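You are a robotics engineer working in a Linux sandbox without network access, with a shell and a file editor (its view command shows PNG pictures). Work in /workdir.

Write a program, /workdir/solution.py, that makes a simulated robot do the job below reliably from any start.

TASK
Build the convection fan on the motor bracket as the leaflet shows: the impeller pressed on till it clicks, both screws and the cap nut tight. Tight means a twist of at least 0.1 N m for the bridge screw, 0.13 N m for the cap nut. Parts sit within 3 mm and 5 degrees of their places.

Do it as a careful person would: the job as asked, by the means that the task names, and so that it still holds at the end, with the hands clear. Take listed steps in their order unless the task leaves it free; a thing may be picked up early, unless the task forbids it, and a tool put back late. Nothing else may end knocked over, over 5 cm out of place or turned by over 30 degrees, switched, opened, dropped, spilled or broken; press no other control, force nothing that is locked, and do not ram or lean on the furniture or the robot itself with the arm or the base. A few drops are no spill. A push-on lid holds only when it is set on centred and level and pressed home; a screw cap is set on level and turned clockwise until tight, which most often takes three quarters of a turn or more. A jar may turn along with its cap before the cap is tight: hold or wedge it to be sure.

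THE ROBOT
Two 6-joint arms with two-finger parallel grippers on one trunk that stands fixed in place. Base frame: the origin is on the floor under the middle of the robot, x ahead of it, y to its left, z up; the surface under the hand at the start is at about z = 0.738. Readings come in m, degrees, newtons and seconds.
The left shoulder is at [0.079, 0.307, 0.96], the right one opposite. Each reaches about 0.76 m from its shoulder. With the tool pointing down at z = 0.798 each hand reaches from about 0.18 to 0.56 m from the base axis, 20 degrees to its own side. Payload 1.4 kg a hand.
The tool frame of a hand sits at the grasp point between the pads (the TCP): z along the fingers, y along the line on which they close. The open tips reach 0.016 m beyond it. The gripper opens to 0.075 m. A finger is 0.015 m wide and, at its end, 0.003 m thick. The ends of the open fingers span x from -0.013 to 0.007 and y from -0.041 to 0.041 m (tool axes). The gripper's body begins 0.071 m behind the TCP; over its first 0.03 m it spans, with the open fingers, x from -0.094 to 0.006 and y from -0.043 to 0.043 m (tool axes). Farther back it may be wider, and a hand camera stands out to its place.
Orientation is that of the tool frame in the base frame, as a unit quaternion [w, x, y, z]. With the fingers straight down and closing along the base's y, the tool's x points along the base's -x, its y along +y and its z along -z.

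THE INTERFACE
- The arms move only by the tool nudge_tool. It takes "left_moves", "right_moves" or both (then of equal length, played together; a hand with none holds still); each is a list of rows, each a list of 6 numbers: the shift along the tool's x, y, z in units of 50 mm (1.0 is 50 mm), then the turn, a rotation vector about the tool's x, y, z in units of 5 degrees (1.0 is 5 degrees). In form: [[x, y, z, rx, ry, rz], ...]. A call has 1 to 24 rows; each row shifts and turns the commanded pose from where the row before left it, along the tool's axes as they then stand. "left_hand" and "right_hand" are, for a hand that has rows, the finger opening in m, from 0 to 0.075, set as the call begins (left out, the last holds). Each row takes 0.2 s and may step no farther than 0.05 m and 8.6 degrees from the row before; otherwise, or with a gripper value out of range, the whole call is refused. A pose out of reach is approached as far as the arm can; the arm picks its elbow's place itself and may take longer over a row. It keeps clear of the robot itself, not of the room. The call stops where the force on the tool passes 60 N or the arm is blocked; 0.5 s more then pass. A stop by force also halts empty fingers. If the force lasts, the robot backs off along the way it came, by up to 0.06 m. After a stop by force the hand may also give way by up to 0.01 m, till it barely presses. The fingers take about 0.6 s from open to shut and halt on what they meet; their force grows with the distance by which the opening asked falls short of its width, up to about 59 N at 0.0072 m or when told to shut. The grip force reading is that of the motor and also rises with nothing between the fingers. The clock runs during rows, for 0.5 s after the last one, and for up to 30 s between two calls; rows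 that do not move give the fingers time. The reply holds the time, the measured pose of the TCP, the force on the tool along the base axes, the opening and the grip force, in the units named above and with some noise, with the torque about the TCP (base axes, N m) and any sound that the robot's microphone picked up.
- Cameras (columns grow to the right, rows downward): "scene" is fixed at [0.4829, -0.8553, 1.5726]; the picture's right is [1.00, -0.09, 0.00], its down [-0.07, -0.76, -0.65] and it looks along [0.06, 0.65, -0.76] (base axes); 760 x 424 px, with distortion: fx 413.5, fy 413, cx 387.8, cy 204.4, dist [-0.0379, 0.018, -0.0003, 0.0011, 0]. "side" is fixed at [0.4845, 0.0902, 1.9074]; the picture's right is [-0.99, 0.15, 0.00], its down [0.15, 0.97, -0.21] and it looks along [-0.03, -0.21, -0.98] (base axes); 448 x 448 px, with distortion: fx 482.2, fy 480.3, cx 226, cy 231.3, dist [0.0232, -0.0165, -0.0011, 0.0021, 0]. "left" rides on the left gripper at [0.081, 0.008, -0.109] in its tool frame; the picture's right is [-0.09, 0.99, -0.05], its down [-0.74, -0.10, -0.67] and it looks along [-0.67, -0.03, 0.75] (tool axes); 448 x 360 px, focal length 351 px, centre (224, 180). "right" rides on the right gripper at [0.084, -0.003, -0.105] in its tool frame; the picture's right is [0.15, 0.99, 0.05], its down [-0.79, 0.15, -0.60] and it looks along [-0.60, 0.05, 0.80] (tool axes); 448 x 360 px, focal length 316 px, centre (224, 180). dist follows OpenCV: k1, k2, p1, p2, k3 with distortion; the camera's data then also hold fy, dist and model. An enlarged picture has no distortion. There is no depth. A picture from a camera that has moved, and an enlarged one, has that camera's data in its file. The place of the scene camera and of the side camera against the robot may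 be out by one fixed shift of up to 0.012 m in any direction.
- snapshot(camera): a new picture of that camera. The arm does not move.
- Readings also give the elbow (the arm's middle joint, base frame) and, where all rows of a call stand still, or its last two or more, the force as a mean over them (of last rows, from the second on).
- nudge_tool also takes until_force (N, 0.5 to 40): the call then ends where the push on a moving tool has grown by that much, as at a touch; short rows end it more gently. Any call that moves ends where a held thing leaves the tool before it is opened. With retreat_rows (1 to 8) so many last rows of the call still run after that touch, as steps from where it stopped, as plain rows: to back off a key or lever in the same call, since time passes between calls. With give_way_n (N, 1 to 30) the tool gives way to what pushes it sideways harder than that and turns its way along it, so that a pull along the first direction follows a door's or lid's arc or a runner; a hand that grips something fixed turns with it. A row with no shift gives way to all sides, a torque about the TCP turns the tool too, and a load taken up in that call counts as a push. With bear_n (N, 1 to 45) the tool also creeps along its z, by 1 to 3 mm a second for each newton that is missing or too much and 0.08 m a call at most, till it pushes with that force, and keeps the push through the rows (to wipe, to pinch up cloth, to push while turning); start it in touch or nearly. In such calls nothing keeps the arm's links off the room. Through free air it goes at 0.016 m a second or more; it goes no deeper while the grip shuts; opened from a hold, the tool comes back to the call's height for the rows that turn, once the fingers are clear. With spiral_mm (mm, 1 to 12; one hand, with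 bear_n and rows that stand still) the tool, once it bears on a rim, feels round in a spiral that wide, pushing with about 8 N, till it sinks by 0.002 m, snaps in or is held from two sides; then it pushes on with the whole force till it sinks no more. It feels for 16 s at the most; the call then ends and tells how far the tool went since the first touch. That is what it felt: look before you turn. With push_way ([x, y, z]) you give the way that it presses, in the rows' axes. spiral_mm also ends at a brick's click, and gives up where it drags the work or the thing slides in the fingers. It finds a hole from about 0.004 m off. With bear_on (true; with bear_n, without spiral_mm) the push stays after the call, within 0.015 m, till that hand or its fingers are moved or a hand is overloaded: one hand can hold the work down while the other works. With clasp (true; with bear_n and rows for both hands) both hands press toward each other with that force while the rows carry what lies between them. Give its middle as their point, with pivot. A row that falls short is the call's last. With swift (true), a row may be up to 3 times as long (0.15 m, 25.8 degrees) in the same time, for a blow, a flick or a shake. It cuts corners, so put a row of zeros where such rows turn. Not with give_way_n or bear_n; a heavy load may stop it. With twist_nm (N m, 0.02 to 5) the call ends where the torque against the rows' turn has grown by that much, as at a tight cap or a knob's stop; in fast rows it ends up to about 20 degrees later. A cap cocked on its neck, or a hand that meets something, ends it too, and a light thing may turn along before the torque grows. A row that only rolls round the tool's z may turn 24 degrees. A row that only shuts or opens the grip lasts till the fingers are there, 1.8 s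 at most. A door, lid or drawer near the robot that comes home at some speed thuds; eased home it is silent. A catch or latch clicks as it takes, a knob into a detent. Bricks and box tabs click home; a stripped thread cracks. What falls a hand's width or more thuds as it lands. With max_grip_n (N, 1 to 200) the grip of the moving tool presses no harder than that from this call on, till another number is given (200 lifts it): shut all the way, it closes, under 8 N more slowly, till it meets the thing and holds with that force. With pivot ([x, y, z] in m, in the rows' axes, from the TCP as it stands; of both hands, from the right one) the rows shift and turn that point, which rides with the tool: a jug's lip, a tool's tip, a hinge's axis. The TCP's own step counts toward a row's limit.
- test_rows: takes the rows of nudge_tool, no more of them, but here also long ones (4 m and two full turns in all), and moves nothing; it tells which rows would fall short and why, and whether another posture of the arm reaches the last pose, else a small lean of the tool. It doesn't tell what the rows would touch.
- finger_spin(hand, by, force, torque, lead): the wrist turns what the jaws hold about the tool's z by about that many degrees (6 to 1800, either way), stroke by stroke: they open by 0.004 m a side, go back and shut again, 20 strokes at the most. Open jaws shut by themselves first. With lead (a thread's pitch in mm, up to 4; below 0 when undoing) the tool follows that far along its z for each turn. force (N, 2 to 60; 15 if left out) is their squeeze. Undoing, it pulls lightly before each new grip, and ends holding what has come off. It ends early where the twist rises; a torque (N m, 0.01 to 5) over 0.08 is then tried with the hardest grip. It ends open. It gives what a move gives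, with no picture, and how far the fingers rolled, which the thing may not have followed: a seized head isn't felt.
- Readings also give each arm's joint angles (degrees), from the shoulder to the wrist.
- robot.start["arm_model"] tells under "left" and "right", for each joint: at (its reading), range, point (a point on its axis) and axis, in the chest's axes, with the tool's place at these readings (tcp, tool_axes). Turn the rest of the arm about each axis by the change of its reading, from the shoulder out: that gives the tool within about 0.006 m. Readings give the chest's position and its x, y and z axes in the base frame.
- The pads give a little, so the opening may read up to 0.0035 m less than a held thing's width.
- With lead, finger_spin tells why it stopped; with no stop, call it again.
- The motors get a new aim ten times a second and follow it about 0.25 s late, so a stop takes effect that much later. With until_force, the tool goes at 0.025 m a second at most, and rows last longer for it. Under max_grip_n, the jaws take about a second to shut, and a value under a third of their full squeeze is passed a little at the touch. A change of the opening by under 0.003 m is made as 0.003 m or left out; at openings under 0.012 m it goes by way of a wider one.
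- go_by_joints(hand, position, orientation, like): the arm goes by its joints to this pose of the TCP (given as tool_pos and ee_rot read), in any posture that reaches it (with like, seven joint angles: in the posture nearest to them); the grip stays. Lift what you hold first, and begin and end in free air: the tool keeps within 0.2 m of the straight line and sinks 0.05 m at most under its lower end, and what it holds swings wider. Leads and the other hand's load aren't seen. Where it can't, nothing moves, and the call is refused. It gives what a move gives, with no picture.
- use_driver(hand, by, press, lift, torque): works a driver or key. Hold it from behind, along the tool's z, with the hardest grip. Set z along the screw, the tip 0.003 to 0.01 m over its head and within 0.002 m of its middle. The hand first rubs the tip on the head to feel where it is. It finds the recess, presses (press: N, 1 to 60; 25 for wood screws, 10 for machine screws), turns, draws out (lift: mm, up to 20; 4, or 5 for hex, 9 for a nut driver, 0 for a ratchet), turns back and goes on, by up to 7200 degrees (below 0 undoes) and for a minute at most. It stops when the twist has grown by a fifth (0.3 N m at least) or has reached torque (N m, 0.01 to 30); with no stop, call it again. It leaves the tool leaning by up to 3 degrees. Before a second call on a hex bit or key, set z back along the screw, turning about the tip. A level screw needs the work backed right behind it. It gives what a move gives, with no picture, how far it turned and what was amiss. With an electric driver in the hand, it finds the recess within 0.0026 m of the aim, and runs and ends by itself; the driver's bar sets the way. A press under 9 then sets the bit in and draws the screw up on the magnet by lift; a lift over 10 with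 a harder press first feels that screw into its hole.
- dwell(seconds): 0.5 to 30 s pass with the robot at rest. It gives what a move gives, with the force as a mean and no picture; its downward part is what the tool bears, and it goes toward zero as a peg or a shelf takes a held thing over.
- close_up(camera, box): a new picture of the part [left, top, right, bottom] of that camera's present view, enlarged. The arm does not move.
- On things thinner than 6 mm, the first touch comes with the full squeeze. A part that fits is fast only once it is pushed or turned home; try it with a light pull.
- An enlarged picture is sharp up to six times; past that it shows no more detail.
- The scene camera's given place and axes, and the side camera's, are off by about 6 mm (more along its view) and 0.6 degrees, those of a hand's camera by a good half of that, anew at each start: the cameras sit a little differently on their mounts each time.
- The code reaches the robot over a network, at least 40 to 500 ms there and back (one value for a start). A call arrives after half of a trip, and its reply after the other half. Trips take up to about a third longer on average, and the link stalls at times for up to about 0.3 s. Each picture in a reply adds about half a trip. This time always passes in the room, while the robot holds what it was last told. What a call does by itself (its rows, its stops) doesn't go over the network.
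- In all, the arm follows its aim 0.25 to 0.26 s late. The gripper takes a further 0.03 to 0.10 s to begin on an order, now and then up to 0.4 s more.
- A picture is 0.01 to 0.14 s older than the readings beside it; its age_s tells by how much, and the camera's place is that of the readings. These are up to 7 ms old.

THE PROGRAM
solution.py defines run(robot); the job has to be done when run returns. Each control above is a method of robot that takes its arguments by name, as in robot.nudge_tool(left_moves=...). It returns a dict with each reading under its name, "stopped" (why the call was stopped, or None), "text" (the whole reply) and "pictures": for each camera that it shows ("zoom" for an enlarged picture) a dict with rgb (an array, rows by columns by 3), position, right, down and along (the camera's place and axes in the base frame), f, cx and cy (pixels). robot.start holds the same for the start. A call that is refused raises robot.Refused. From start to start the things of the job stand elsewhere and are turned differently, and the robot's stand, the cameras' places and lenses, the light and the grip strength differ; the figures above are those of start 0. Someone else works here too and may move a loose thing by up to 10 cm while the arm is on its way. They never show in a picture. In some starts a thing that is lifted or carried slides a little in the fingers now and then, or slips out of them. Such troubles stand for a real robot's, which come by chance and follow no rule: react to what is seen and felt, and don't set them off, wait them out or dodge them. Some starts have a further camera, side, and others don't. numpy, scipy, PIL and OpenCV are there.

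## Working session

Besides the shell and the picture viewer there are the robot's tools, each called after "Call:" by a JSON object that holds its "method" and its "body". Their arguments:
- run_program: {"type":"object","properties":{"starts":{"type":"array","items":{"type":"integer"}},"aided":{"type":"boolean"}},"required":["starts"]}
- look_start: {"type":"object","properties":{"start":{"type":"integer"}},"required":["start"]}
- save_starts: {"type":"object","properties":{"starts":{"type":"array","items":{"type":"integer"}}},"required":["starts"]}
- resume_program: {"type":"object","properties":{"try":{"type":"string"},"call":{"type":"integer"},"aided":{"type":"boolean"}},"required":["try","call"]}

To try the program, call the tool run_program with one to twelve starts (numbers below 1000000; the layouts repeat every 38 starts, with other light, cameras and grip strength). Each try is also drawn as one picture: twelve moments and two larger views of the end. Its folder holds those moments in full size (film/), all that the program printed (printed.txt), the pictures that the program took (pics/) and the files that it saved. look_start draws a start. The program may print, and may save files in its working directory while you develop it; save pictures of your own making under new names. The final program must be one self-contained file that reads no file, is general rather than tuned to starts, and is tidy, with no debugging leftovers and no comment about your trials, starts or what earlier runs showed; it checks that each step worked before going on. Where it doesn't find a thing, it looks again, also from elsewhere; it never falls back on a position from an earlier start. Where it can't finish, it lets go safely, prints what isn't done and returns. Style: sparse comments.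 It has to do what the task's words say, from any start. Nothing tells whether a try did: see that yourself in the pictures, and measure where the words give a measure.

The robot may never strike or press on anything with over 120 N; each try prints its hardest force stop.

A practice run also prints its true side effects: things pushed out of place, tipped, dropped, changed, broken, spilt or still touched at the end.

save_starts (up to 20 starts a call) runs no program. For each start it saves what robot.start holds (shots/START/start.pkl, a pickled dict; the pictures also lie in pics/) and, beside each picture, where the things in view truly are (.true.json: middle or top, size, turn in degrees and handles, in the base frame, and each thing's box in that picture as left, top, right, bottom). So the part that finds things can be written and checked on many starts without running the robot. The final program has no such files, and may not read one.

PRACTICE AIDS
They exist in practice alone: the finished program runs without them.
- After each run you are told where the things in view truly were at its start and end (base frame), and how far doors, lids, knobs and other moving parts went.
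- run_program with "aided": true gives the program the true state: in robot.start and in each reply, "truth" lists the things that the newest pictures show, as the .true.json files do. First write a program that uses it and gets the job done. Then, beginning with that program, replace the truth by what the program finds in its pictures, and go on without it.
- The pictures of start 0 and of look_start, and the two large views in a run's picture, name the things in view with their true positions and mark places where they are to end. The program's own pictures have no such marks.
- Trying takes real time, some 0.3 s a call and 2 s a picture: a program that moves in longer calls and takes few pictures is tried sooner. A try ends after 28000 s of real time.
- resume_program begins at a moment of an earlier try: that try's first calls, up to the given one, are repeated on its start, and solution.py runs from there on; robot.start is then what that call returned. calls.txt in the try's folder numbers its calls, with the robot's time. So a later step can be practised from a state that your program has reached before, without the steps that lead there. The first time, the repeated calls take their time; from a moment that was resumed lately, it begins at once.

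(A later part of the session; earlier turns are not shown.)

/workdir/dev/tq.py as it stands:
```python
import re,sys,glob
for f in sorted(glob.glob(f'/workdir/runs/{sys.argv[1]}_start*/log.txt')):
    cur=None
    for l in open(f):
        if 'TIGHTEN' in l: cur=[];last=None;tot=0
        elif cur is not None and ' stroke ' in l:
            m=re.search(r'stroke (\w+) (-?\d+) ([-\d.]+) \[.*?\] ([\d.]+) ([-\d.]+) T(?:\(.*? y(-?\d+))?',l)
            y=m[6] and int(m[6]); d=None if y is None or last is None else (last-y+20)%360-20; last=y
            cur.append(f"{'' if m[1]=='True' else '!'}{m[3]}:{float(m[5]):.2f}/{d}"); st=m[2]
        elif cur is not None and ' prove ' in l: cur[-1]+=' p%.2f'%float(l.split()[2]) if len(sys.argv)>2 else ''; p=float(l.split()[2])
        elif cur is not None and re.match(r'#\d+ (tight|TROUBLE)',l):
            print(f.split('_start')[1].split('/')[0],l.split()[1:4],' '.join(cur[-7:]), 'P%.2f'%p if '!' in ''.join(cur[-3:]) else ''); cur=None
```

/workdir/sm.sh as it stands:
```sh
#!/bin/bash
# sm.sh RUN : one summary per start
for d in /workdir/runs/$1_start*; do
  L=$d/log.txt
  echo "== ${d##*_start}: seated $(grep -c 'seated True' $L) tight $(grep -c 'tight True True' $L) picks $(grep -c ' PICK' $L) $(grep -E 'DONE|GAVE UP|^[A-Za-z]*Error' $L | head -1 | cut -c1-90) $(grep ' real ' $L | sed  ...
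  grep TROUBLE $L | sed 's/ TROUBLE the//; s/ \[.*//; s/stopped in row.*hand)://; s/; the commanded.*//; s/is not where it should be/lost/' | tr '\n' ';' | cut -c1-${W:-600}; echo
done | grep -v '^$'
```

Call:
{"method": "run_program", "body": {"starts": [5,6,7,12,13,16,19,38,39,48,49,52], "aided": true}}

```text
start 5: the program ran to its end; ended at 3601 s after 2498 calls; force stops 0; side effects: none; picture: runs/040_start5/film.png
truly, at the start (base frame, m): motor bracket middle [0.524, -0.02, 0.769], turned 173.0 degrees; long spacer middle [0.329, -0.099, 0.748], turned 17.0 degrees; short spacer middle [0.455, 0.245, 0.746], turned 118.0 degrees; long spacer middle [0.382, 0.024, 0.748], turned 166.0 degrees; short spacer middle [0.56, -0.202, 0.746], turned 73.0 degrees; motor rotor middle [0.316, 0.03, 0.8], turned -81.0 degrees; motor stator middle [0.454, 0.412, 0.755], turned -13.0 degrees; thrust bush middle [0.49, 0.216, 0.745], turned -61.0 degrees; bearing bridge middle [0.383, -0.191, 0.745], turned 10.0 degrees; cooling disc middle [0.378, -0.078, 0.746], turned -90.0 degrees; shaft collar middle [0.385, -0.151, 0.746], turned -99.0 degrees; fiber washer middle [0.367, -0.326, 0.754], turned -105.0 degrees; bridge screw middle [0.468, 0.128, 0.744], turned 74.0 degrees; bridge screw middle [0.505, 0.288, 0.744], turned 56.0 degrees; fan impeller middle [0.553, -0.325, 0.749], turned 155.0 degrees; cap nut middle [0.473, -0.167, 0.749], turned -172.0 degrees
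truly, at the end (base frame, m): motor bracket middle [0.378, 0.138, 0.769], turned -118.0 degrees; long spacer middle [0.391, 0.162, 0.755], turned -34.0 degrees; short spacer middle [0.39, 0.162, 0.789], turned 117.0 degrees; long spacer middle [0.366, 0.116, 0.755], turned 144.0 degrees; short spacer middle [0.366, 0.115, 0.789], turned 119.0 degrees; motor rotor middle [0.378, 0.138, 0.807], turned -94.0 degrees; motor stator middle [0.37, 0.124, 0.778], turned -118.0 degrees; thrust bush middle [0.378, 0.139, 0.788], turned -98.0 degrees; bearing bridge middle [0.378, 0.138, 0.8], turned 63.0 degrees; cooling disc middle [0.378, 0.138, 0.819], turned -150.0 degrees; shaft collar middle [0.378, 0.139, 0.831], turned -130.0 degrees; fiber washer middle [0.378, 0.138, 0.853], turned -178.0 degrees; bridge screw middle [0.39, 0.161, 0.801], turned -55.0 degrees; bridge screw middle [0.366, 0.115, 0.801], turned -66.0 degrees; fan impeller middle [0.378, 0.138, 0.846], turned -171.0 degrees; cap nut middle [0.378, 0.138, 0.864], turned 174.0 degrees
EXC olution.py", line 2587, in persist
    CHECKPOINT(self, pending)
    ~~~~~~~~~~^^^^^^^^^^^^^^^
  File "solution.py", line 2751, in CHECKPOINT
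    if _time.time() - _T0 > LIMIT: raise SystemError('time limit')
                                   ^^^^^^^^^^^^^^^^^^^^^^^^^^^^^^^
SystemError: time limit

start 6: the program ran to its end; ended at 3060 s after 2206 calls; force stops 0; side effects: cf base is still touched; picture: runs/040_start6/film.png
truly, at the start (base frame, m): motor bracket middle [0.564, -0.226, 0.759], turned -114.0 degrees; long spacer middle [0.555, -0.379, 0.738], turned -109.0 degrees; short spacer middle [0.404, 0.069, 0.736], turned 176.0 degrees; long spacer middle [0.446, -0.613, 0.738], turned -119.0 degrees; short spacer middle [0.529, -0.033, 0.736], turned 158.0 degrees; motor rotor middle [0.405, -0.279, 0.79], turned 22.0 degrees; motor stator middle [0.472, 0.019, 0.745], turned 2.0 degrees; thrust bush middle [0.359, -0.361, 0.735], turned -58.0 degrees; bearing bridge middle [0.382, -0.218, 0.735], turned -9.0 degrees; cooling disc middle [0.375, -0.48, 0.736], turned 147.0 degrees; shaft collar middle [0.574, -0.065, 0.736], turned -102.0 degrees; fiber washer middle [0.474, 0.129, 0.746], turned -120.0 degrees; fan impeller middle [0.499, -0.48, 0.739], turned -32.0 degrees; cap nut middle [0.461, -0.198, 0.739], turned -119.0 degrees; washer rest middle [0.474, 0.129, 0.737], turned -124.0 degrees; return box right lid wing middle [0.59, 0.52, 0.732], turned to 0.0 degrees (shut 90.0, open 0.0)
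truly, at the end (base frame, m): 
truly, parts that move: return box right lid wing turns from 90 (shut) to 0 (open) degrees: 0 at the start, 0 to 0 on the way, 0 at the end; return box right back ear turns from 90 (shut) to 0 (open) degrees: 0 at the start, 0 to 0 on the way, 0 at the end
EXC olution.py", line 2587, in persist
    CHECKPOINT(self, pending)
    ~~~~~~~~~~^^^^^^^^^^^^^^^
  File "solution.py", line 2751, in CHECKPOINT
    if _time.time() - _T0 > LIMIT: raise SystemError('time limit')
                                   ^^^^^^^^^^^^^^^^^^^^^^^^^^^^^^^
SystemError: time limit

start 7: the program ran to its end; ended at 2270 s after 1313 calls; force stops 0; side effects: none; picture: runs/040_start7/film.png
truly, at the start (base frame, m): motor bracket middle [0.65, -0.097, 0.777], turned 68.0 degrees; long spacer middle [0.381, -0.134, 0.756], turned 178.0 degrees; short spacer middle [0.474, -0.228, 0.754], turned 140.0 degrees; long spacer middle [0.477, 0.001, 0.756], turned 55.0 degrees; short spacer middle [0.372, -0.257, 0.754], turned 16.0 degrees; motor rotor middle [0.729, 0.117, 0.807], turned 14.0 degrees; motor stator middle [0.509, 0.14, 0.762], turned 86.0 degrees; thrust bush middle [0.604, 0.038, 0.753], turned 171.0 degrees; bearing bridge middle [0.44, 0.081, 0.752], turned 106.0 degrees; cooling disc middle [0.421, -0.084, 0.754], turned -172.0 degrees; shaft collar middle [0.368, -0.098, 0.754], turned -54.0 degrees; fiber washer middle [0.557, -0.029, 0.764], turned 107.0 degrees; bridge screw middle [0.48, 0.272, 0.752], turned -88.0 degrees; bridge screw middle [0.679, 0.266, 0.752], turned 112.0 degrees; fan impeller middle [0.55, -0.403, 0.757], turned 116.0 degrees; cap nut middle [0.582, -0.267, 0.756], turned 112.0 degrees
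truly, at the end (base frame, m): motor bracket middle [0.422, -0.108, 0.777], turned 119.0 degrees; long spacer middle [0.435, -0.13, 0.763], turned 97.0 degrees; long spacer middle [0.409, -0.085, 0.763], turned 142.0 degrees; short spacer middle [0.434, -0.131, 0.796], turned 1.0 degrees; motor rotor middle [0.422, -0.108, 0.814], turned -66.0 degrees; motor stator middle [0.414, -0.094, 0.785], turned 119.0 degrees; thrust bush middle [0.423, -0.108, 0.796], turned 114.0 degrees; bearing bridge middle [0.422, -0.109, 0.807], turned 119.0 degrees; cooling disc middle [0.423, -0.108, 0.827], turned 153.0 degrees; shaft collar middle [0.423, -0.108, 0.839], turned -62.0 degrees; fiber washer middle [0.423, -0.108, 0.861], turned 122.0 degrees; bridge screw middle [0.409, -0.085, 0.807], turned -44.0 degrees; bridge screw middle [0.435, -0.131, 0.807], turned -133.0 degrees; fan impeller middle [0.423, -0.108, 0.854], turned -157.0 degrees; cap nut middle [0.423, -0.108, 0.872], turned -126.0 degrees; burnt element middle [0.342, -0.774, 0.762], turned -102.0 degrees

start 12: the program ran to its end; ended at 2662 s after 1845 calls; force stops 0; side effects: none; picture: runs/040_start12/film.png
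truly, at the start (base frame, m): motor bracket middle [0.485, -0.071, 0.765], turned -96.0 degrees; long spacer middle [0.516, -0.269, 0.744], turned 155.0 degrees; short spacer middle [0.392, 0.058, 0.742], turned 51.0 degrees; long spacer middle [0.377, -0.167, 0.744], turned -109.0 degrees; short spacer middle [0.283, -0.363, 0.742], turned -34.0 degrees; motor rotor middle [0.343, -0.032, 0.796], turned -131.0 degrees; motor stator middle [0.511, 0.079, 0.751], turned -91.0 degrees; thrust bush middle [0.588, 0.234, 0.742], turned 130.0 degrees; bearing bridge middle [0.38, 0.0, 0.741], turned 143.0 degrees; cooling disc middle [0.459, -0.201, 0.742], turned 158.0 degrees; shaft collar middle [0.477, 0.33, 0.742], turned -70.0 degrees; fiber washer middle [0.629, -0.226, 0.75], turned 125.0 degrees; bridge screw middle [0.591, 0.101, 0.74], turned -142.0 degrees; bridge screw middle [0.636, -0.008, 0.74], turned -78.0 degrees; fan impeller middle [0.464, -0.406, 0.745], turned 148.0 degrees; cap nut middle [0.302, -0.303, 0.745], turned 150.0 degrees
truly, at the end (base frame, m): motor bracket middle [0.396, 0.17, 0.765], turned -110.0 degrees; long spacer middle [0.387, 0.147, 0.751], turned -133.0 degrees; short spacer middle [0.405, 0.195, 0.785], turned 106.0 degrees; long spacer middle [0.406, 0.195, 0.751], turned -25.0 degrees; motor rotor middle [0.396, 0.17, 0.803], turned -135.0 degrees; motor stator middle [0.391, 0.156, 0.774], turned -111.0 degrees; thrust bush middle [0.396, 0.17, 0.785], turned -78.0 degrees; bearing bridge middle [0.397, 0.17, 0.796], turned 70.0 degrees; cooling disc middle [0.396, 0.17, 0.815], turned -167.0 degrees; shaft collar middle [0.396, 0.17, 0.827], turned -102.0 degrees; fiber washer middle [0.396, 0.17, 0.85], turned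 152.0 degrees; bridge screw middle [0.387, 0.146, 0.797], turned -12.0 degrees; bridge screw middle [0.405, 0.195, 0.797], turned -30.0 degrees; fan impeller middle [0.396, 0.17, 0.843], turned -142.0 degrees; cap nut middle [0.396, 0.17, 0.86], turned -172.0 degrees; cross screwdriver middle [0.53, -0.662, 0.848], turned 93.0 degrees

start 13: the program ran to its end; ended at 2600 s after 1488 calls; force stops 0; side effects: none; picture: runs/040_start13/film.png
truly, at the start (base frame, m): motor bracket middle [0.493, -0.016, 0.77], turned -92.0 degrees; long spacer middle [0.345, -0.047, 0.749], turned 141.0 degrees; short spacer middle [0.425, -0.155, 0.747], turned 122.0 degrees; long spacer middle [0.258, 0.256, 0.749], turned -172.0 degrees; short spacer middle [0.344, -0.391, 0.747], turned -80.0 degrees; motor rotor middle [0.587, -0.048, 0.801], turned 51.0 degrees; motor stator middle [0.312, 0.08, 0.756], turned 168.0 degrees; thrust bush middle [0.378, -0.03, 0.746], turned 136.0 degrees; bearing bridge middle [0.45, -0.209, 0.746], turned 9.0 degrees; cooling disc middle [0.378, -0.092, 0.747], turned 178.0 degrees; shaft collar middle [0.491, -0.352, 0.747], turned -1.0 degrees; fiber washer middle [0.622, -0.142, 0.756], turned -42.0 degrees; bridge screw middle [0.306, 0.177, 0.745], turned 52.0 degrees; bridge screw middle [0.441, 0.178, 0.745], turned -56.0 degrees; fan impeller middle [0.674, -0.29, 0.75], turned 150.0 degrees; cap nut middle [0.307, -0.167, 0.75], turned -135.0 degrees
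truly, at the end (base frame, m): motor bracket middle [0.327, 0.032, 0.77], turned -146.0 degrees; short spacer middle [0.305, 0.018, 0.79], turned 138.0 degrees; short spacer middle [0.348, 0.047, 0.79], turned -32.0 degrees; motor rotor middle [0.327, 0.032, 0.808], turned 65.0 degrees; motor stator middle [0.314, 0.024, 0.778], turned -146.0 degrees; thrust bush middle [0.327, 0.032, 0.789], turned 143.0 degrees; bearing bridge middle [0.327, 0.033, 0.8], turned 34.0 degrees; cooling disc middle [0.327, 0.032, 0.82], turned -175.0 degrees; shaft collar middle [0.327, 0.032, 0.832], turned 57.0 degrees; fiber washer middle [0.327, 0.032, 0.854], turned -23.0 degrees; fan impeller middle [0.327, 0.032, 0.847], turned 157.0 degrees; cap nut middle [0.327, 0.032, 0.865], turned 171.0 degrees; return box lid flap middle [0.35, 0.605, 0.743], turned to 0.0 degrees (shut 90.0, open 0.0); return box right lid wing middle [0.232, 0.681, 0.743], turned to 0.0 degrees (shut 90.0, open 0.0); return box lid middle [0.332, 0.702, 0.743], turned to 0.0 degrees (shut 90.0, open 0.0); electric cross screwdriver middle [0.545, 0.322, 0.9], turned -77.0 degrees
truly, parts that move: return box lid flap turns from 90 (shut) to 0 (open) degrees: 0 at the start, 0 to 0 on the way, 0 at the end; return box right lid wing turns from 90 (shut) to 0 (open) degrees: 0 at the start, 0 to 0 on the way, 0 at the end; return box lid turns from 90 (shut) to 0 (open) degrees: 0 at the start, 0 to 0 on the way, 0 at the end

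start 16: the program ran to its end; ended at 2699 s after 1420 calls; force stops 0; side effects: none; picture: runs/040_start16/film.png
truly, at the start (base frame, m): motor bracket middle [0.561, 0.029, 0.76], turned -77.0 degrees; long spacer middle [0.691, -0.096, 0.739], turned -31.0 degrees; short spacer middle [0.431, 0.181, 0.737], turned -46.0 degrees; long spacer middle [0.421, 0.007, 0.739], turned -23.0 degrees; short spacer middle [0.47, 0.29, 0.737], turned -75.0 degrees; motor rotor middle [0.406, 0.078, 0.791], turned -33.0 degrees; motor stator middle [0.511, 0.186, 0.746], turned -53.0 degrees; thrust bush middle [0.353, 0.339, 0.736], turned -179.0 degrees; bearing bridge middle [0.377, 0.251, 0.736], turned -14.0 degrees; cooling disc middle [0.472, -0.055, 0.737], turned -168.0 degrees; shaft collar middle [0.716, -0.019, 0.737], turned 136.0 degrees; fiber washer middle [0.585, -0.13, 0.746], turned -116.0 degrees; bridge screw middle [0.384, 0.068, 0.735], turned -107.0 degrees; bridge screw middle [0.396, 0.342, 0.735], turned -139.0 degrees; fan impeller middle [0.524, -0.293, 0.74], turned -146.0 degrees; cap nut middle [0.339, 0.137, 0.74], turned 179.0 degrees
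truly, at the end (base frame, m): motor bracket middle [0.428, -0.11, 0.76], turned -63.0 degrees; long spacer middle [0.439, -0.133, 0.746], turned -70.0 degrees; short spacer middle [0.417, -0.087, 0.78], turned -93.0 degrees; long spacer middle [0.416, -0.087, 0.746], turned -101.0 degrees; short spacer middle [0.44, -0.133, 0.78], turned -142.0 degrees; motor rotor middle [0.428, -0.11, 0.798], turned -47.0 degrees; motor stator middle [0.435, -0.125, 0.768], turned -63.0 degrees; thrust bush middle [0.428, -0.11, 0.779], turned 102.0 degrees; bearing bridge middle [0.428, -0.111, 0.79], turned -63.0 degrees; cooling disc middle [0.428, -0.11, 0.81], turned 163.0 degrees; shaft collar middle [0.428, -0.11, 0.822], turned 128.0 degrees; fiber washer middle [0.429, -0.111, 0.845], turned -147.0 degrees; bridge screw middle [0.416, -0.087, 0.79], turned 78.0 degrees; fan impeller middle [0.428, -0.11, 0.838], turned -167.0 degrees; cap nut middle [0.428, -0.11, 0.855], turned 104.0 degrees; screw block middle [0.472, 0.383, 0.766], turned -48.0 degrees

start 19: the program ran to its end; ended at 2562 s after 1642 calls; force stops 0; side effects: none; picture: runs/040_start19/film.png
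truly, at the start (base frame, m): motor bracket middle [0.462, 0.008, 0.77], turned -12.0 degrees; long spacer middle [0.28, -0.132, 0.749], turned 167.0 degrees; short spacer middle [0.237, -0.193, 0.747], turned 162.0 degrees; long spacer middle [0.368, 0.362, 0.749], turned -163.0 degrees; short spacer middle [0.54, 0.43, 0.747], turned -135.0 degrees; motor rotor middle [0.312, 0.19, 0.801], turned 17.0 degrees; motor stator middle [0.416, 0.2, 0.756], turned -177.0 degrees; thrust bush middle [0.294, 0.02, 0.747], turned -96.0 degrees; bearing bridge middle [0.307, 0.118, 0.746], turned -66.0 degrees; cooling disc middle [0.427, -0.15, 0.747], turned -95.0 degrees; shaft collar middle [0.293, -0.23, 0.747], turned -83.0 degrees; fiber washer middle [0.547, 0.113, 0.757], turned 112.0 degrees; bridge screw middle [0.424, 0.244, 0.745], turned -58.0 degrees; bridge screw middle [0.27, 0.284, 0.745], turned 114.0 degrees; fan impeller middle [0.489, -0.327, 0.75], turned 67.0 degrees; cap nut middle [0.394, -0.088, 0.75], turned 168.0 degrees
truly, at the end (base frame, m): motor bracket middle [0.285, -0.021, 0.77], turned -42.0 degrees; long spacer middle [0.266, -0.003, 0.756], turned -147.0 degrees; short spacer middle [0.266, -0.004, 0.79], turned -171.0 degrees; long spacer middle [0.303, -0.038, 0.756], turned -80.0 degrees; short spacer middle [0.303, -0.039, 0.79], turned 159.0 degrees; motor rotor middle [0.285, -0.021, 0.808], turned -87.0 degrees; motor stator middle [0.297, -0.033, 0.778], turned -42.0 degrees; thrust bush middle [0.285, -0.021, 0.79], turned 170.0 degrees; bearing bridge middle [0.284, -0.021, 0.8], turned -43.0 degrees; cooling disc middle [0.285, -0.021, 0.82], turned -117.0 degrees; shaft collar middle [0.285, -0.021, 0.832], turned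 -155.0 degrees; fiber washer middle [0.285, -0.021, 0.855], turned 6.0 degrees; bridge screw middle [0.304, -0.038, 0.801], turned -82.0 degrees; fan impeller middle [0.285, -0.021, 0.848], turned -2.0 degrees; cap nut middle [0.285, -0.021, 0.865], turned 133.0 degrees; cross screwdriver middle [0.492, -0.648, 0.851], turned 55.0 degrees

start 38: the program ran to its end; ended at 1970 s after 1276 calls; force stops 1, the hardest at 60 N; side effects: none; picture: runs/040_start38/film.png
truly, at the start (base frame, m): motor bracket middle [0.545, -0.128, 0.767], turned -72.0 degrees; long spacer middle [0.493, 0.082, 0.746], turned 104.0 degrees; short spacer middle [0.377, -0.242, 0.744], turned 11.0 degrees; long spacer middle [0.523, -0.28, 0.746], turned 89.0 degrees; short spacer middle [0.457, 0.065, 0.744], turned 1.0 degrees; motor rotor middle [0.639, -0.097, 0.797], turned -1.0 degrees; motor stator middle [0.523, 0.006, 0.752], turned -168.0 degrees; thrust bush middle [0.438, 0.031, 0.743], turned -1.0 degrees; bearing bridge middle [0.414, -0.326, 0.742], turned 54.0 degrees; cooling disc middle [0.604, -0.359, 0.744], turned -142.0 degrees; shaft collar middle [0.535, -0.328, 0.744], turned 39.0 degrees; fiber washer middle [0.421, 0.094, 0.753], turned 72.0 degrees; bridge screw middle [0.387, 0.203, 0.742], turned 126.0 degrees; bridge screw middle [0.431, 0.133, 0.742], turned -163.0 degrees; fan impeller middle [0.611, -0.513, 0.747], turned -79.0 degrees; cap nut middle [0.405, -0.173, 0.746], turned 96.0 degrees
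truly, at the end (base frame, m): motor bracket middle [0.421, -0.115, 0.767], turned -64.0 degrees; long spacer middle [0.434, -0.138, 0.753], turned 36.0 degrees; short spacer middle [0.41, -0.093, 0.786], turned 67.0 degrees; long spacer middle [0.409, -0.092, 0.753], turned 39.0 degrees; short spacer middle [0.432, -0.139, 0.786], turned 86.0 degrees; motor rotor middle [0.421, -0.115, 0.804], turned 9.0 degrees; motor stator middle [0.428, -0.129, 0.775], turned -63.0 degrees; thrust bush middle [0.421, -0.115, 0.786], turned -16.0 degrees; bearing bridge middle [0.421, -0.116, 0.797], turned -64.0 degrees; cooling disc middle [0.604, -0.359, 0.744], turned -142.0 degrees; shaft collar middle [0.535, -0.328, 0.744], turned 39.0 degrees; fiber washer middle [0.421, 0.094, 0.753], turned 72.0 degrees; bridge screw middle [0.41, -0.092, 0.797], turned 154.0 degrees; bridge screw middle [0.418, -0.044, 0.749], turned 36.0 degrees; fan impeller middle [0.611, -0.513, 0.747], turned -79.0 degrees; cap nut middle [0.468, -0.25, 0.746], turned 75.0 degrees
GAVE UP the screw cannot be taken where it lies

start 39: the program ran to its end; ended at 3277 s after 1847 calls; force stops 0; side effects: none; picture: runs/040_start39/film.png
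truly, at the start (base frame, m): motor bracket middle [0.436, -0.187, 0.764], turned 14.0 degrees; long spacer middle [0.51, 0.034, 0.743], turned -102.0 degrees; short spacer middle [0.263, -0.266, 0.741], turned -142.0 degrees; long spacer middle [0.563, -0.216, 0.743], turned -2.0 degrees; short spacer middle [0.306, -0.421, 0.741], turned -109.0 degrees; motor rotor middle [0.404, 0.119, 0.795], turned -72.0 degrees; motor stator middle [0.459, -0.027, 0.75], turned -132.0 degrees; thrust bush middle [0.566, 0.203, 0.74], turned -174.0 degrees; bearing bridge middle [0.311, -0.133, 0.74], turned 23.0 degrees; cooling disc middle [0.528, -0.287, 0.741], turned 175.0 degrees; shaft collar middle [0.316, -0.359, 0.741], turned -96.0 degrees; fiber washer middle [0.272, -0.324, 0.751], turned -87.0 degrees; bridge screw middle [0.414, 0.182, 0.739], turned 39.0 degrees; bridge screw middle [0.359, 0.164, 0.739], turned 125.0 degrees; fan impeller middle [0.465, -0.417, 0.744], turned -4.0 degrees; cap nut middle [0.666, 0.22, 0.744], turned 19.0 degrees
truly, at the end (base frame, m): motor bracket middle [0.358, 0.017, 0.764], turned 57.0 degrees; long spacer middle [0.372, 0.039, 0.75], turned -49.0 degrees; long spacer middle [0.344, -0.005, 0.75], turned 19.0 degrees; short spacer middle [0.343, -0.004, 0.784], turned -34.0 degrees; motor rotor middle [0.358, 0.017, 0.802], turned -72.0 degrees; motor stator middle [0.367, 0.03, 0.772], turned 55.0 degrees; thrust bush middle [0.358, 0.017, 0.783], turned 110.0 degrees; bearing bridge middle [0.357, 0.016, 0.794], turned 56.0 degrees; cooling disc middle [0.358, 0.017, 0.814], turned -167.0 degrees; shaft collar middle [0.358, 0.017, 0.826], turned -26.0 degrees; fiber washer middle [0.272, -0.324, 0.751], turned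 -87.0 degrees; bridge screw middle [0.372, 0.039, 0.794], turned -10.0 degrees; bridge screw middle [0.343, -0.005, 0.794], turned -90.0 degrees; fan impeller middle [0.358, 0.017, 0.841], turned 101.0 degrees; cap nut middle [0.666, 0.22, 0.744], turned 19.0 degrees; cross screwdriver middle [0.447, -0.726, 0.842], turned 90.0 degrees
GAVE UP the washer is not to be found

start 48: the program ran to its end; ended at 2343 s after 1171 calls; force stops 0; side effects: none; picture: runs/040_start48/film.png
truly, at the start (base frame, m): motor bracket middle [0.538, 0.036, 0.765], turned 97.0 degrees; long spacer middle [0.377, 0.396, 0.744], turned -122.0 degrees; short spacer middle [0.469, -0.37, 0.742], turned 19.0 degrees; long spacer middle [0.403, 0.101, 0.744], turned -165.0 degrees; short spacer middle [0.469, 0.241, 0.742], turned -85.0 degrees; motor rotor middle [0.398, 0.245, 0.796], turned -16.0 degrees; motor stator middle [0.652, 0.048, 0.751], turned -93.0 degrees; thrust bush middle [0.383, -0.081, 0.742], turned -137.0 degrees; bearing bridge middle [0.467, -0.231, 0.741], turned -93.0 degrees; cooling disc middle [0.434, -0.024, 0.742], turned 17.0 degrees; shaft collar middle [0.563, -0.177, 0.742], turned 9.0 degrees; fiber washer middle [0.632, -0.067, 0.751], turned 93.0 degrees; bridge screw middle [0.432, 0.297, 0.741], turned 66.0 degrees; bridge screw middle [0.35, 0.051, 0.741], turned -126.0 degrees; fan impeller middle [0.671, -0.321, 0.745], turned -60.0 degrees; cap nut middle [0.523, -0.075, 0.745], turned -49.0 degrees
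truly, at the end (base frame, m): motor bracket middle [0.417, 0.125, 0.765], turned 55.0 degrees; long spacer middle [0.432, 0.147, 0.751], turned -118.0 degrees; short spacer middle [0.432, 0.146, 0.785], turned 80.0 degrees; long spacer middle [0.403, 0.103, 0.751], turned -90.0 degrees; short spacer middle [0.402, 0.105, 0.785], turned -139.0 degrees; motor rotor middle [0.417, 0.125, 0.803], turned -78.0 degrees; motor stator middle [0.427, 0.138, 0.774], turned 55.0 degrees; thrust bush middle [0.417, 0.125, 0.785], turned -158.0 degrees; bearing bridge middle [0.417, 0.124, 0.795], turned -126.0 degrees; cooling disc middle [0.417, 0.125, 0.815], turned -18.0 degrees; shaft collar middle [0.417, 0.125, 0.827], turned 22.0 degrees; fiber washer middle [0.417, 0.125, 0.85], turned 93.0 degrees; bridge screw middle [0.432, 0.146, 0.796], turned 88.0 degrees; fan impeller middle [0.417, 0.125, 0.843], turned -125.0 degrees; cap nut middle [0.417, 0.125, 0.861], turned -65.0 degrees; return box right lid wing middle [0.376, 0.745, 0.738], turned to 0.0 degrees (shut 90.0, open 0.0)
truly, parts that move: return box right lid wing turns from 90 (shut) to 0 (open) degrees: 0 at the start, 0 to 0 on the way, 0 at the end

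start 49: the program ran to its end; ended at 672 s after 316 calls; force stops 0; side effects: none; picture: runs/040_start49/film.png
truly, at the start (base frame, m): motor bracket middle [0.412, 0.081, 0.76], turned 3.0 degrees; long spacer middle [0.548, -0.027, 0.739], turned 114.0 degrees; short spacer middle [0.462, -0.103, 0.737], turned -9.0 degrees; long spacer middle [0.267, -0.038, 0.739], turned -106.0 degrees; short spacer middle [0.265, 0.05, 0.737], turned -55.0 degrees; motor rotor middle [0.431, 0.344, 0.791], turned -44.0 degrees; motor stator middle [0.215, 0.376, 0.746], turned -55.0 degrees; thrust bush middle [0.399, -0.158, 0.736], turned -34.0 degrees; bearing bridge middle [0.348, -0.118, 0.736], turned 32.0 degrees; cooling disc middle [0.262, 0.099, 0.737], turned -155.0 degrees; shaft collar middle [0.487, -0.328, 0.737], turned 29.0 degrees; fiber washer middle [0.278, 0.214, 0.747], turned 96.0 degrees; bridge screw middle [0.394, 0.402, 0.735], turned -52.0 degrees; bridge screw middle [0.263, 0.262, 0.735], turned -39.0 degrees; fan impeller middle [0.616, -0.218, 0.74], turned -76.0 degrees; cap nut middle [0.329, -0.05, 0.74], turned 25.0 degrees
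truly, at the end (base frame, m): motor bracket middle [0.355, 0.017, 0.76], turned 37.0 degrees; long spacer middle [0.376, 0.032, 0.746], turned 120.0 degrees; short spacer middle [0.462, -0.103, 0.737], turned -9.0 degrees; long spacer middle [0.334, 0.001, 0.746], turned -115.0 degrees; short spacer middle [0.265, 0.05, 0.737], turned -55.0 degrees; motor rotor middle [0.355, 0.017, 0.798], turned -96.0 degrees; motor stator middle [0.24, 0.426, 0.746], turned -58.0 degrees; thrust bush middle [0.399, -0.158, 0.736], turned -34.0 degrees; bearing bridge middle [0.348, -0.118, 0.736], turned 32.0 degrees; cooling disc middle [0.262, 0.099, 0.737], turned -155.0 degrees; shaft collar middle [0.487, -0.328, 0.737], turned 29.0 degrees; fiber washer middle [0.278, 0.214, 0.747], turned 96.0 degrees; bridge screw middle [0.394, 0.402, 0.735], turned -52.0 degrees; bridge screw middle [0.263, 0.262, 0.735], turned -39.0 degrees; fan impeller middle [0.616, -0.218, 0.74], turned -76.0 degrees; cap nut middle [0.477, 0.199, 0.74], turned 16.0 degrees
GAVE UP the stator cannot be taken where it lies

start 52: the program ran to its end; ended at 2717 s after 1310 calls; force stops 0; side effects: none; picture: runs/040_start52/film.png
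truly, at the start (base frame, m): motor bracket middle [0.442, -0.009, 0.778], turned 179.0 degrees; long spacer middle [0.294, -0.092, 0.757], turned -17.0 degrees; short spacer middle [0.337, 0.18, 0.755], turned 3.0 degrees; long spacer middle [0.298, -0.189, 0.757], turned -123.0 degrees; short spacer middle [0.453, -0.123, 0.755], turned 116.0 degrees; motor rotor middle [0.585, 0.086, 0.808], turned 68.0 degrees; motor stator middle [0.431, 0.175, 0.763], turned 32.0 degrees; thrust bush middle [0.521, 0.267, 0.754], turned 6.0 degrees; bearing bridge middle [0.5, -0.256, 0.753], turned -176.0 degrees; cooling disc middle [0.298, 0.004, 0.755], turned -106.0 degrees; shaft collar middle [0.353, 0.237, 0.755], turned 35.0 degrees; fiber washer middle [0.479, -0.171, 0.764], turned -105.0 degrees; bridge screw middle [0.419, 0.324, 0.753], turned -7.0 degrees; bridge screw middle [0.303, 0.336, 0.753], turned 33.0 degrees; fan impeller middle [0.431, -0.364, 0.758], turned -36.0 degrees; cap nut middle [0.405, -0.163, 0.757], turned -123.0 degrees
truly, at the end (base frame, m): motor bracket middle [0.343, -0.017, 0.778], turned 135.0 degrees; short spacer middle [0.361, -0.034, 0.797], turned -18.0 degrees; long spacer middle [0.324, 0.002, 0.764], turned -68.0 degrees; short spacer middle [0.324, 0.002, 0.797], turned 37.0 degrees; motor rotor middle [0.343, -0.017, 0.815], turned 36.0 degrees; motor stator middle [0.332, -0.006, 0.786], turned 134.0 degrees; thrust bush middle [0.343, -0.017, 0.797], turned 44.0 degrees; bearing bridge middle [0.344, -0.017, 0.808], turned -46.0 degrees; cooling disc middle [0.343, -0.017, 0.828], turned -115.0 degrees; shaft collar middle [0.343, -0.016, 0.84], turned -61.0 degrees; fiber washer middle [0.343, -0.017, 0.862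], turned -39.0 degrees; bridge screw middle [0.325, 0.002, 0.808], turned 126.0 degrees; bridge screw middle [0.361, -0.035, 0.808], turned 155.0 degrees; fan impeller middle [0.343, -0.017, 0.855], turned 11.0 degrees; cap nut middle [0.343, -0.017, 0.873], turned -94.0 degrees; cross screwdriver middle [0.459, -0.621, 0.866], turned 119.0 degrees
```

```bash
cd /workdir && ./sm.sh 040 && python3 dev/tq.py 040
```

```text
== 12: seated 15 tight 3 picks 20 #1842 DONE #1845 real 5372 cpu 145 MB 268
== 13: seated 15 tight 3 picks 20 #1486 DONE #1488 real 5399 cpu 258 MB 262
#324 stator lost;#1176 nut does not go in far enough;#1224 nut does not go on;
== 16: seated 15 tight 3 picks 21 #1417 DONE #1420 real 5504 cpu 154 MB 261
#289 left arm was stopped:  the held thing left the tool;#991 right arm was stopped:  the held thing left the tool;
== 19: seated 15 tight 3 picks 20 #1640 DONE #1642 real 4842 cpu 315 MB 265
#541 long spacer does not go on;#803 bridge is pushed aside;#1338 right arm was stopped:  the held thing left the tool;#1592 fingers find nothing to turn;
== 38: seated 9 tight 1 picks 19 #1274 GAVE UP the screw cannot be taken where it lies Traceback (most recent call last): #1276 real 2916 cpu 267 MB 257
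#470 screw lost;#530 grip on the screw missed;#535 screw has moved;#539 screw has moved;#546 screw cannot be made out between the fingers;#560 grip on the screw missed;#564 screw has moved;#568 screw lost;#802 right arm was stopped:  the force on the tool passed its limit at 60 N (the readings are from after the stop);#1186 screw is not to be found;#1269 screw cannot be taken where it lies;#1270 screw cannot be taken where it lies;#1271 screw cannot be taken where it lies;#1272 screw cannot be taken where it lies;#1273 screw cannot be taken where it lies;#1274 screw cannot be taken where it li
== 39: seated 13 tight 2 picks 16 #1844 GAVE UP the washer is not to be found Traceback (most recent call last): #1847 real 4442 cpu 267 MB 271
#863 screw lost;#1269 washer is not to be found;#1384 washer is not to be found;#1499 washer is not to be found;#1614 washer is not to be found;#1729 washer is not to be found;#1844 washer is not to be found;
== 48: seated 15 tight 3 picks 20 #1168 DONE #1171 real 4470 cpu 158 MB 233
== 49: seated 3 tight 0 picks 5 #314 GAVE UP the stator cannot be taken where it lies Traceback (most recent call last): #316 real 873 cpu 173 MB 236
#176 stator lost;#231 long spacer has slid in the fingers;#309 stator cannot be taken where it lies;#310 stator cannot be taken where it lies;#311 stator cannot be taken where it lies;#312 stator cannot be taken where it lies;#313 stator cannot be taken where it lies;#314 stator cannot be taken where it lies;
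== 5: seated 15 tight 3 picks 21 #2498 DONE #2498 real 7531 cpu 226 MB 252
#466 screw lost;#1239 screw is not tight yet;#2093 screw is not tight yet;
== 52: seated 15 tight 3 picks 17 #1308 DONE #1310 real 5009 cpu 182 MB 259
#888 disc does not go on;#940 disc does not go on;
== 6: seated 10 tight 1 picks 18     try: B.build(); say('DONE') #2206 real 7029 cpu 149 MB 275
#167 long spacer has moved;#326 short spacer has moved;#379 short spacer has moved;#489 screw has moved;#1184 screw is not tight yet;#2206 screw lost;
== 7: seated 15 tight 3 picks 25 #1310 DONE #1313 real 4318 cpu 177 MB 259
#225 right arm was stopped:  the held thing left the tool;#325 right arm was stopped:  the held thing left the tool;#355 long spacer lost;#1030 disc lost;#1133 washer has moved;Traceback (most recent call last):
  File "/workdir/dev/tq.py", line 12, in <module>
    print(f.split('_start')[1].split('/')[0],l.split()[1:4],' '.join(cur[-7:]), 'P%.2f'%p if '!' in ''.join(cur[-3:]) else ''); cur=None
                                                                                        ^
NameError: name 'p' is not defined
```

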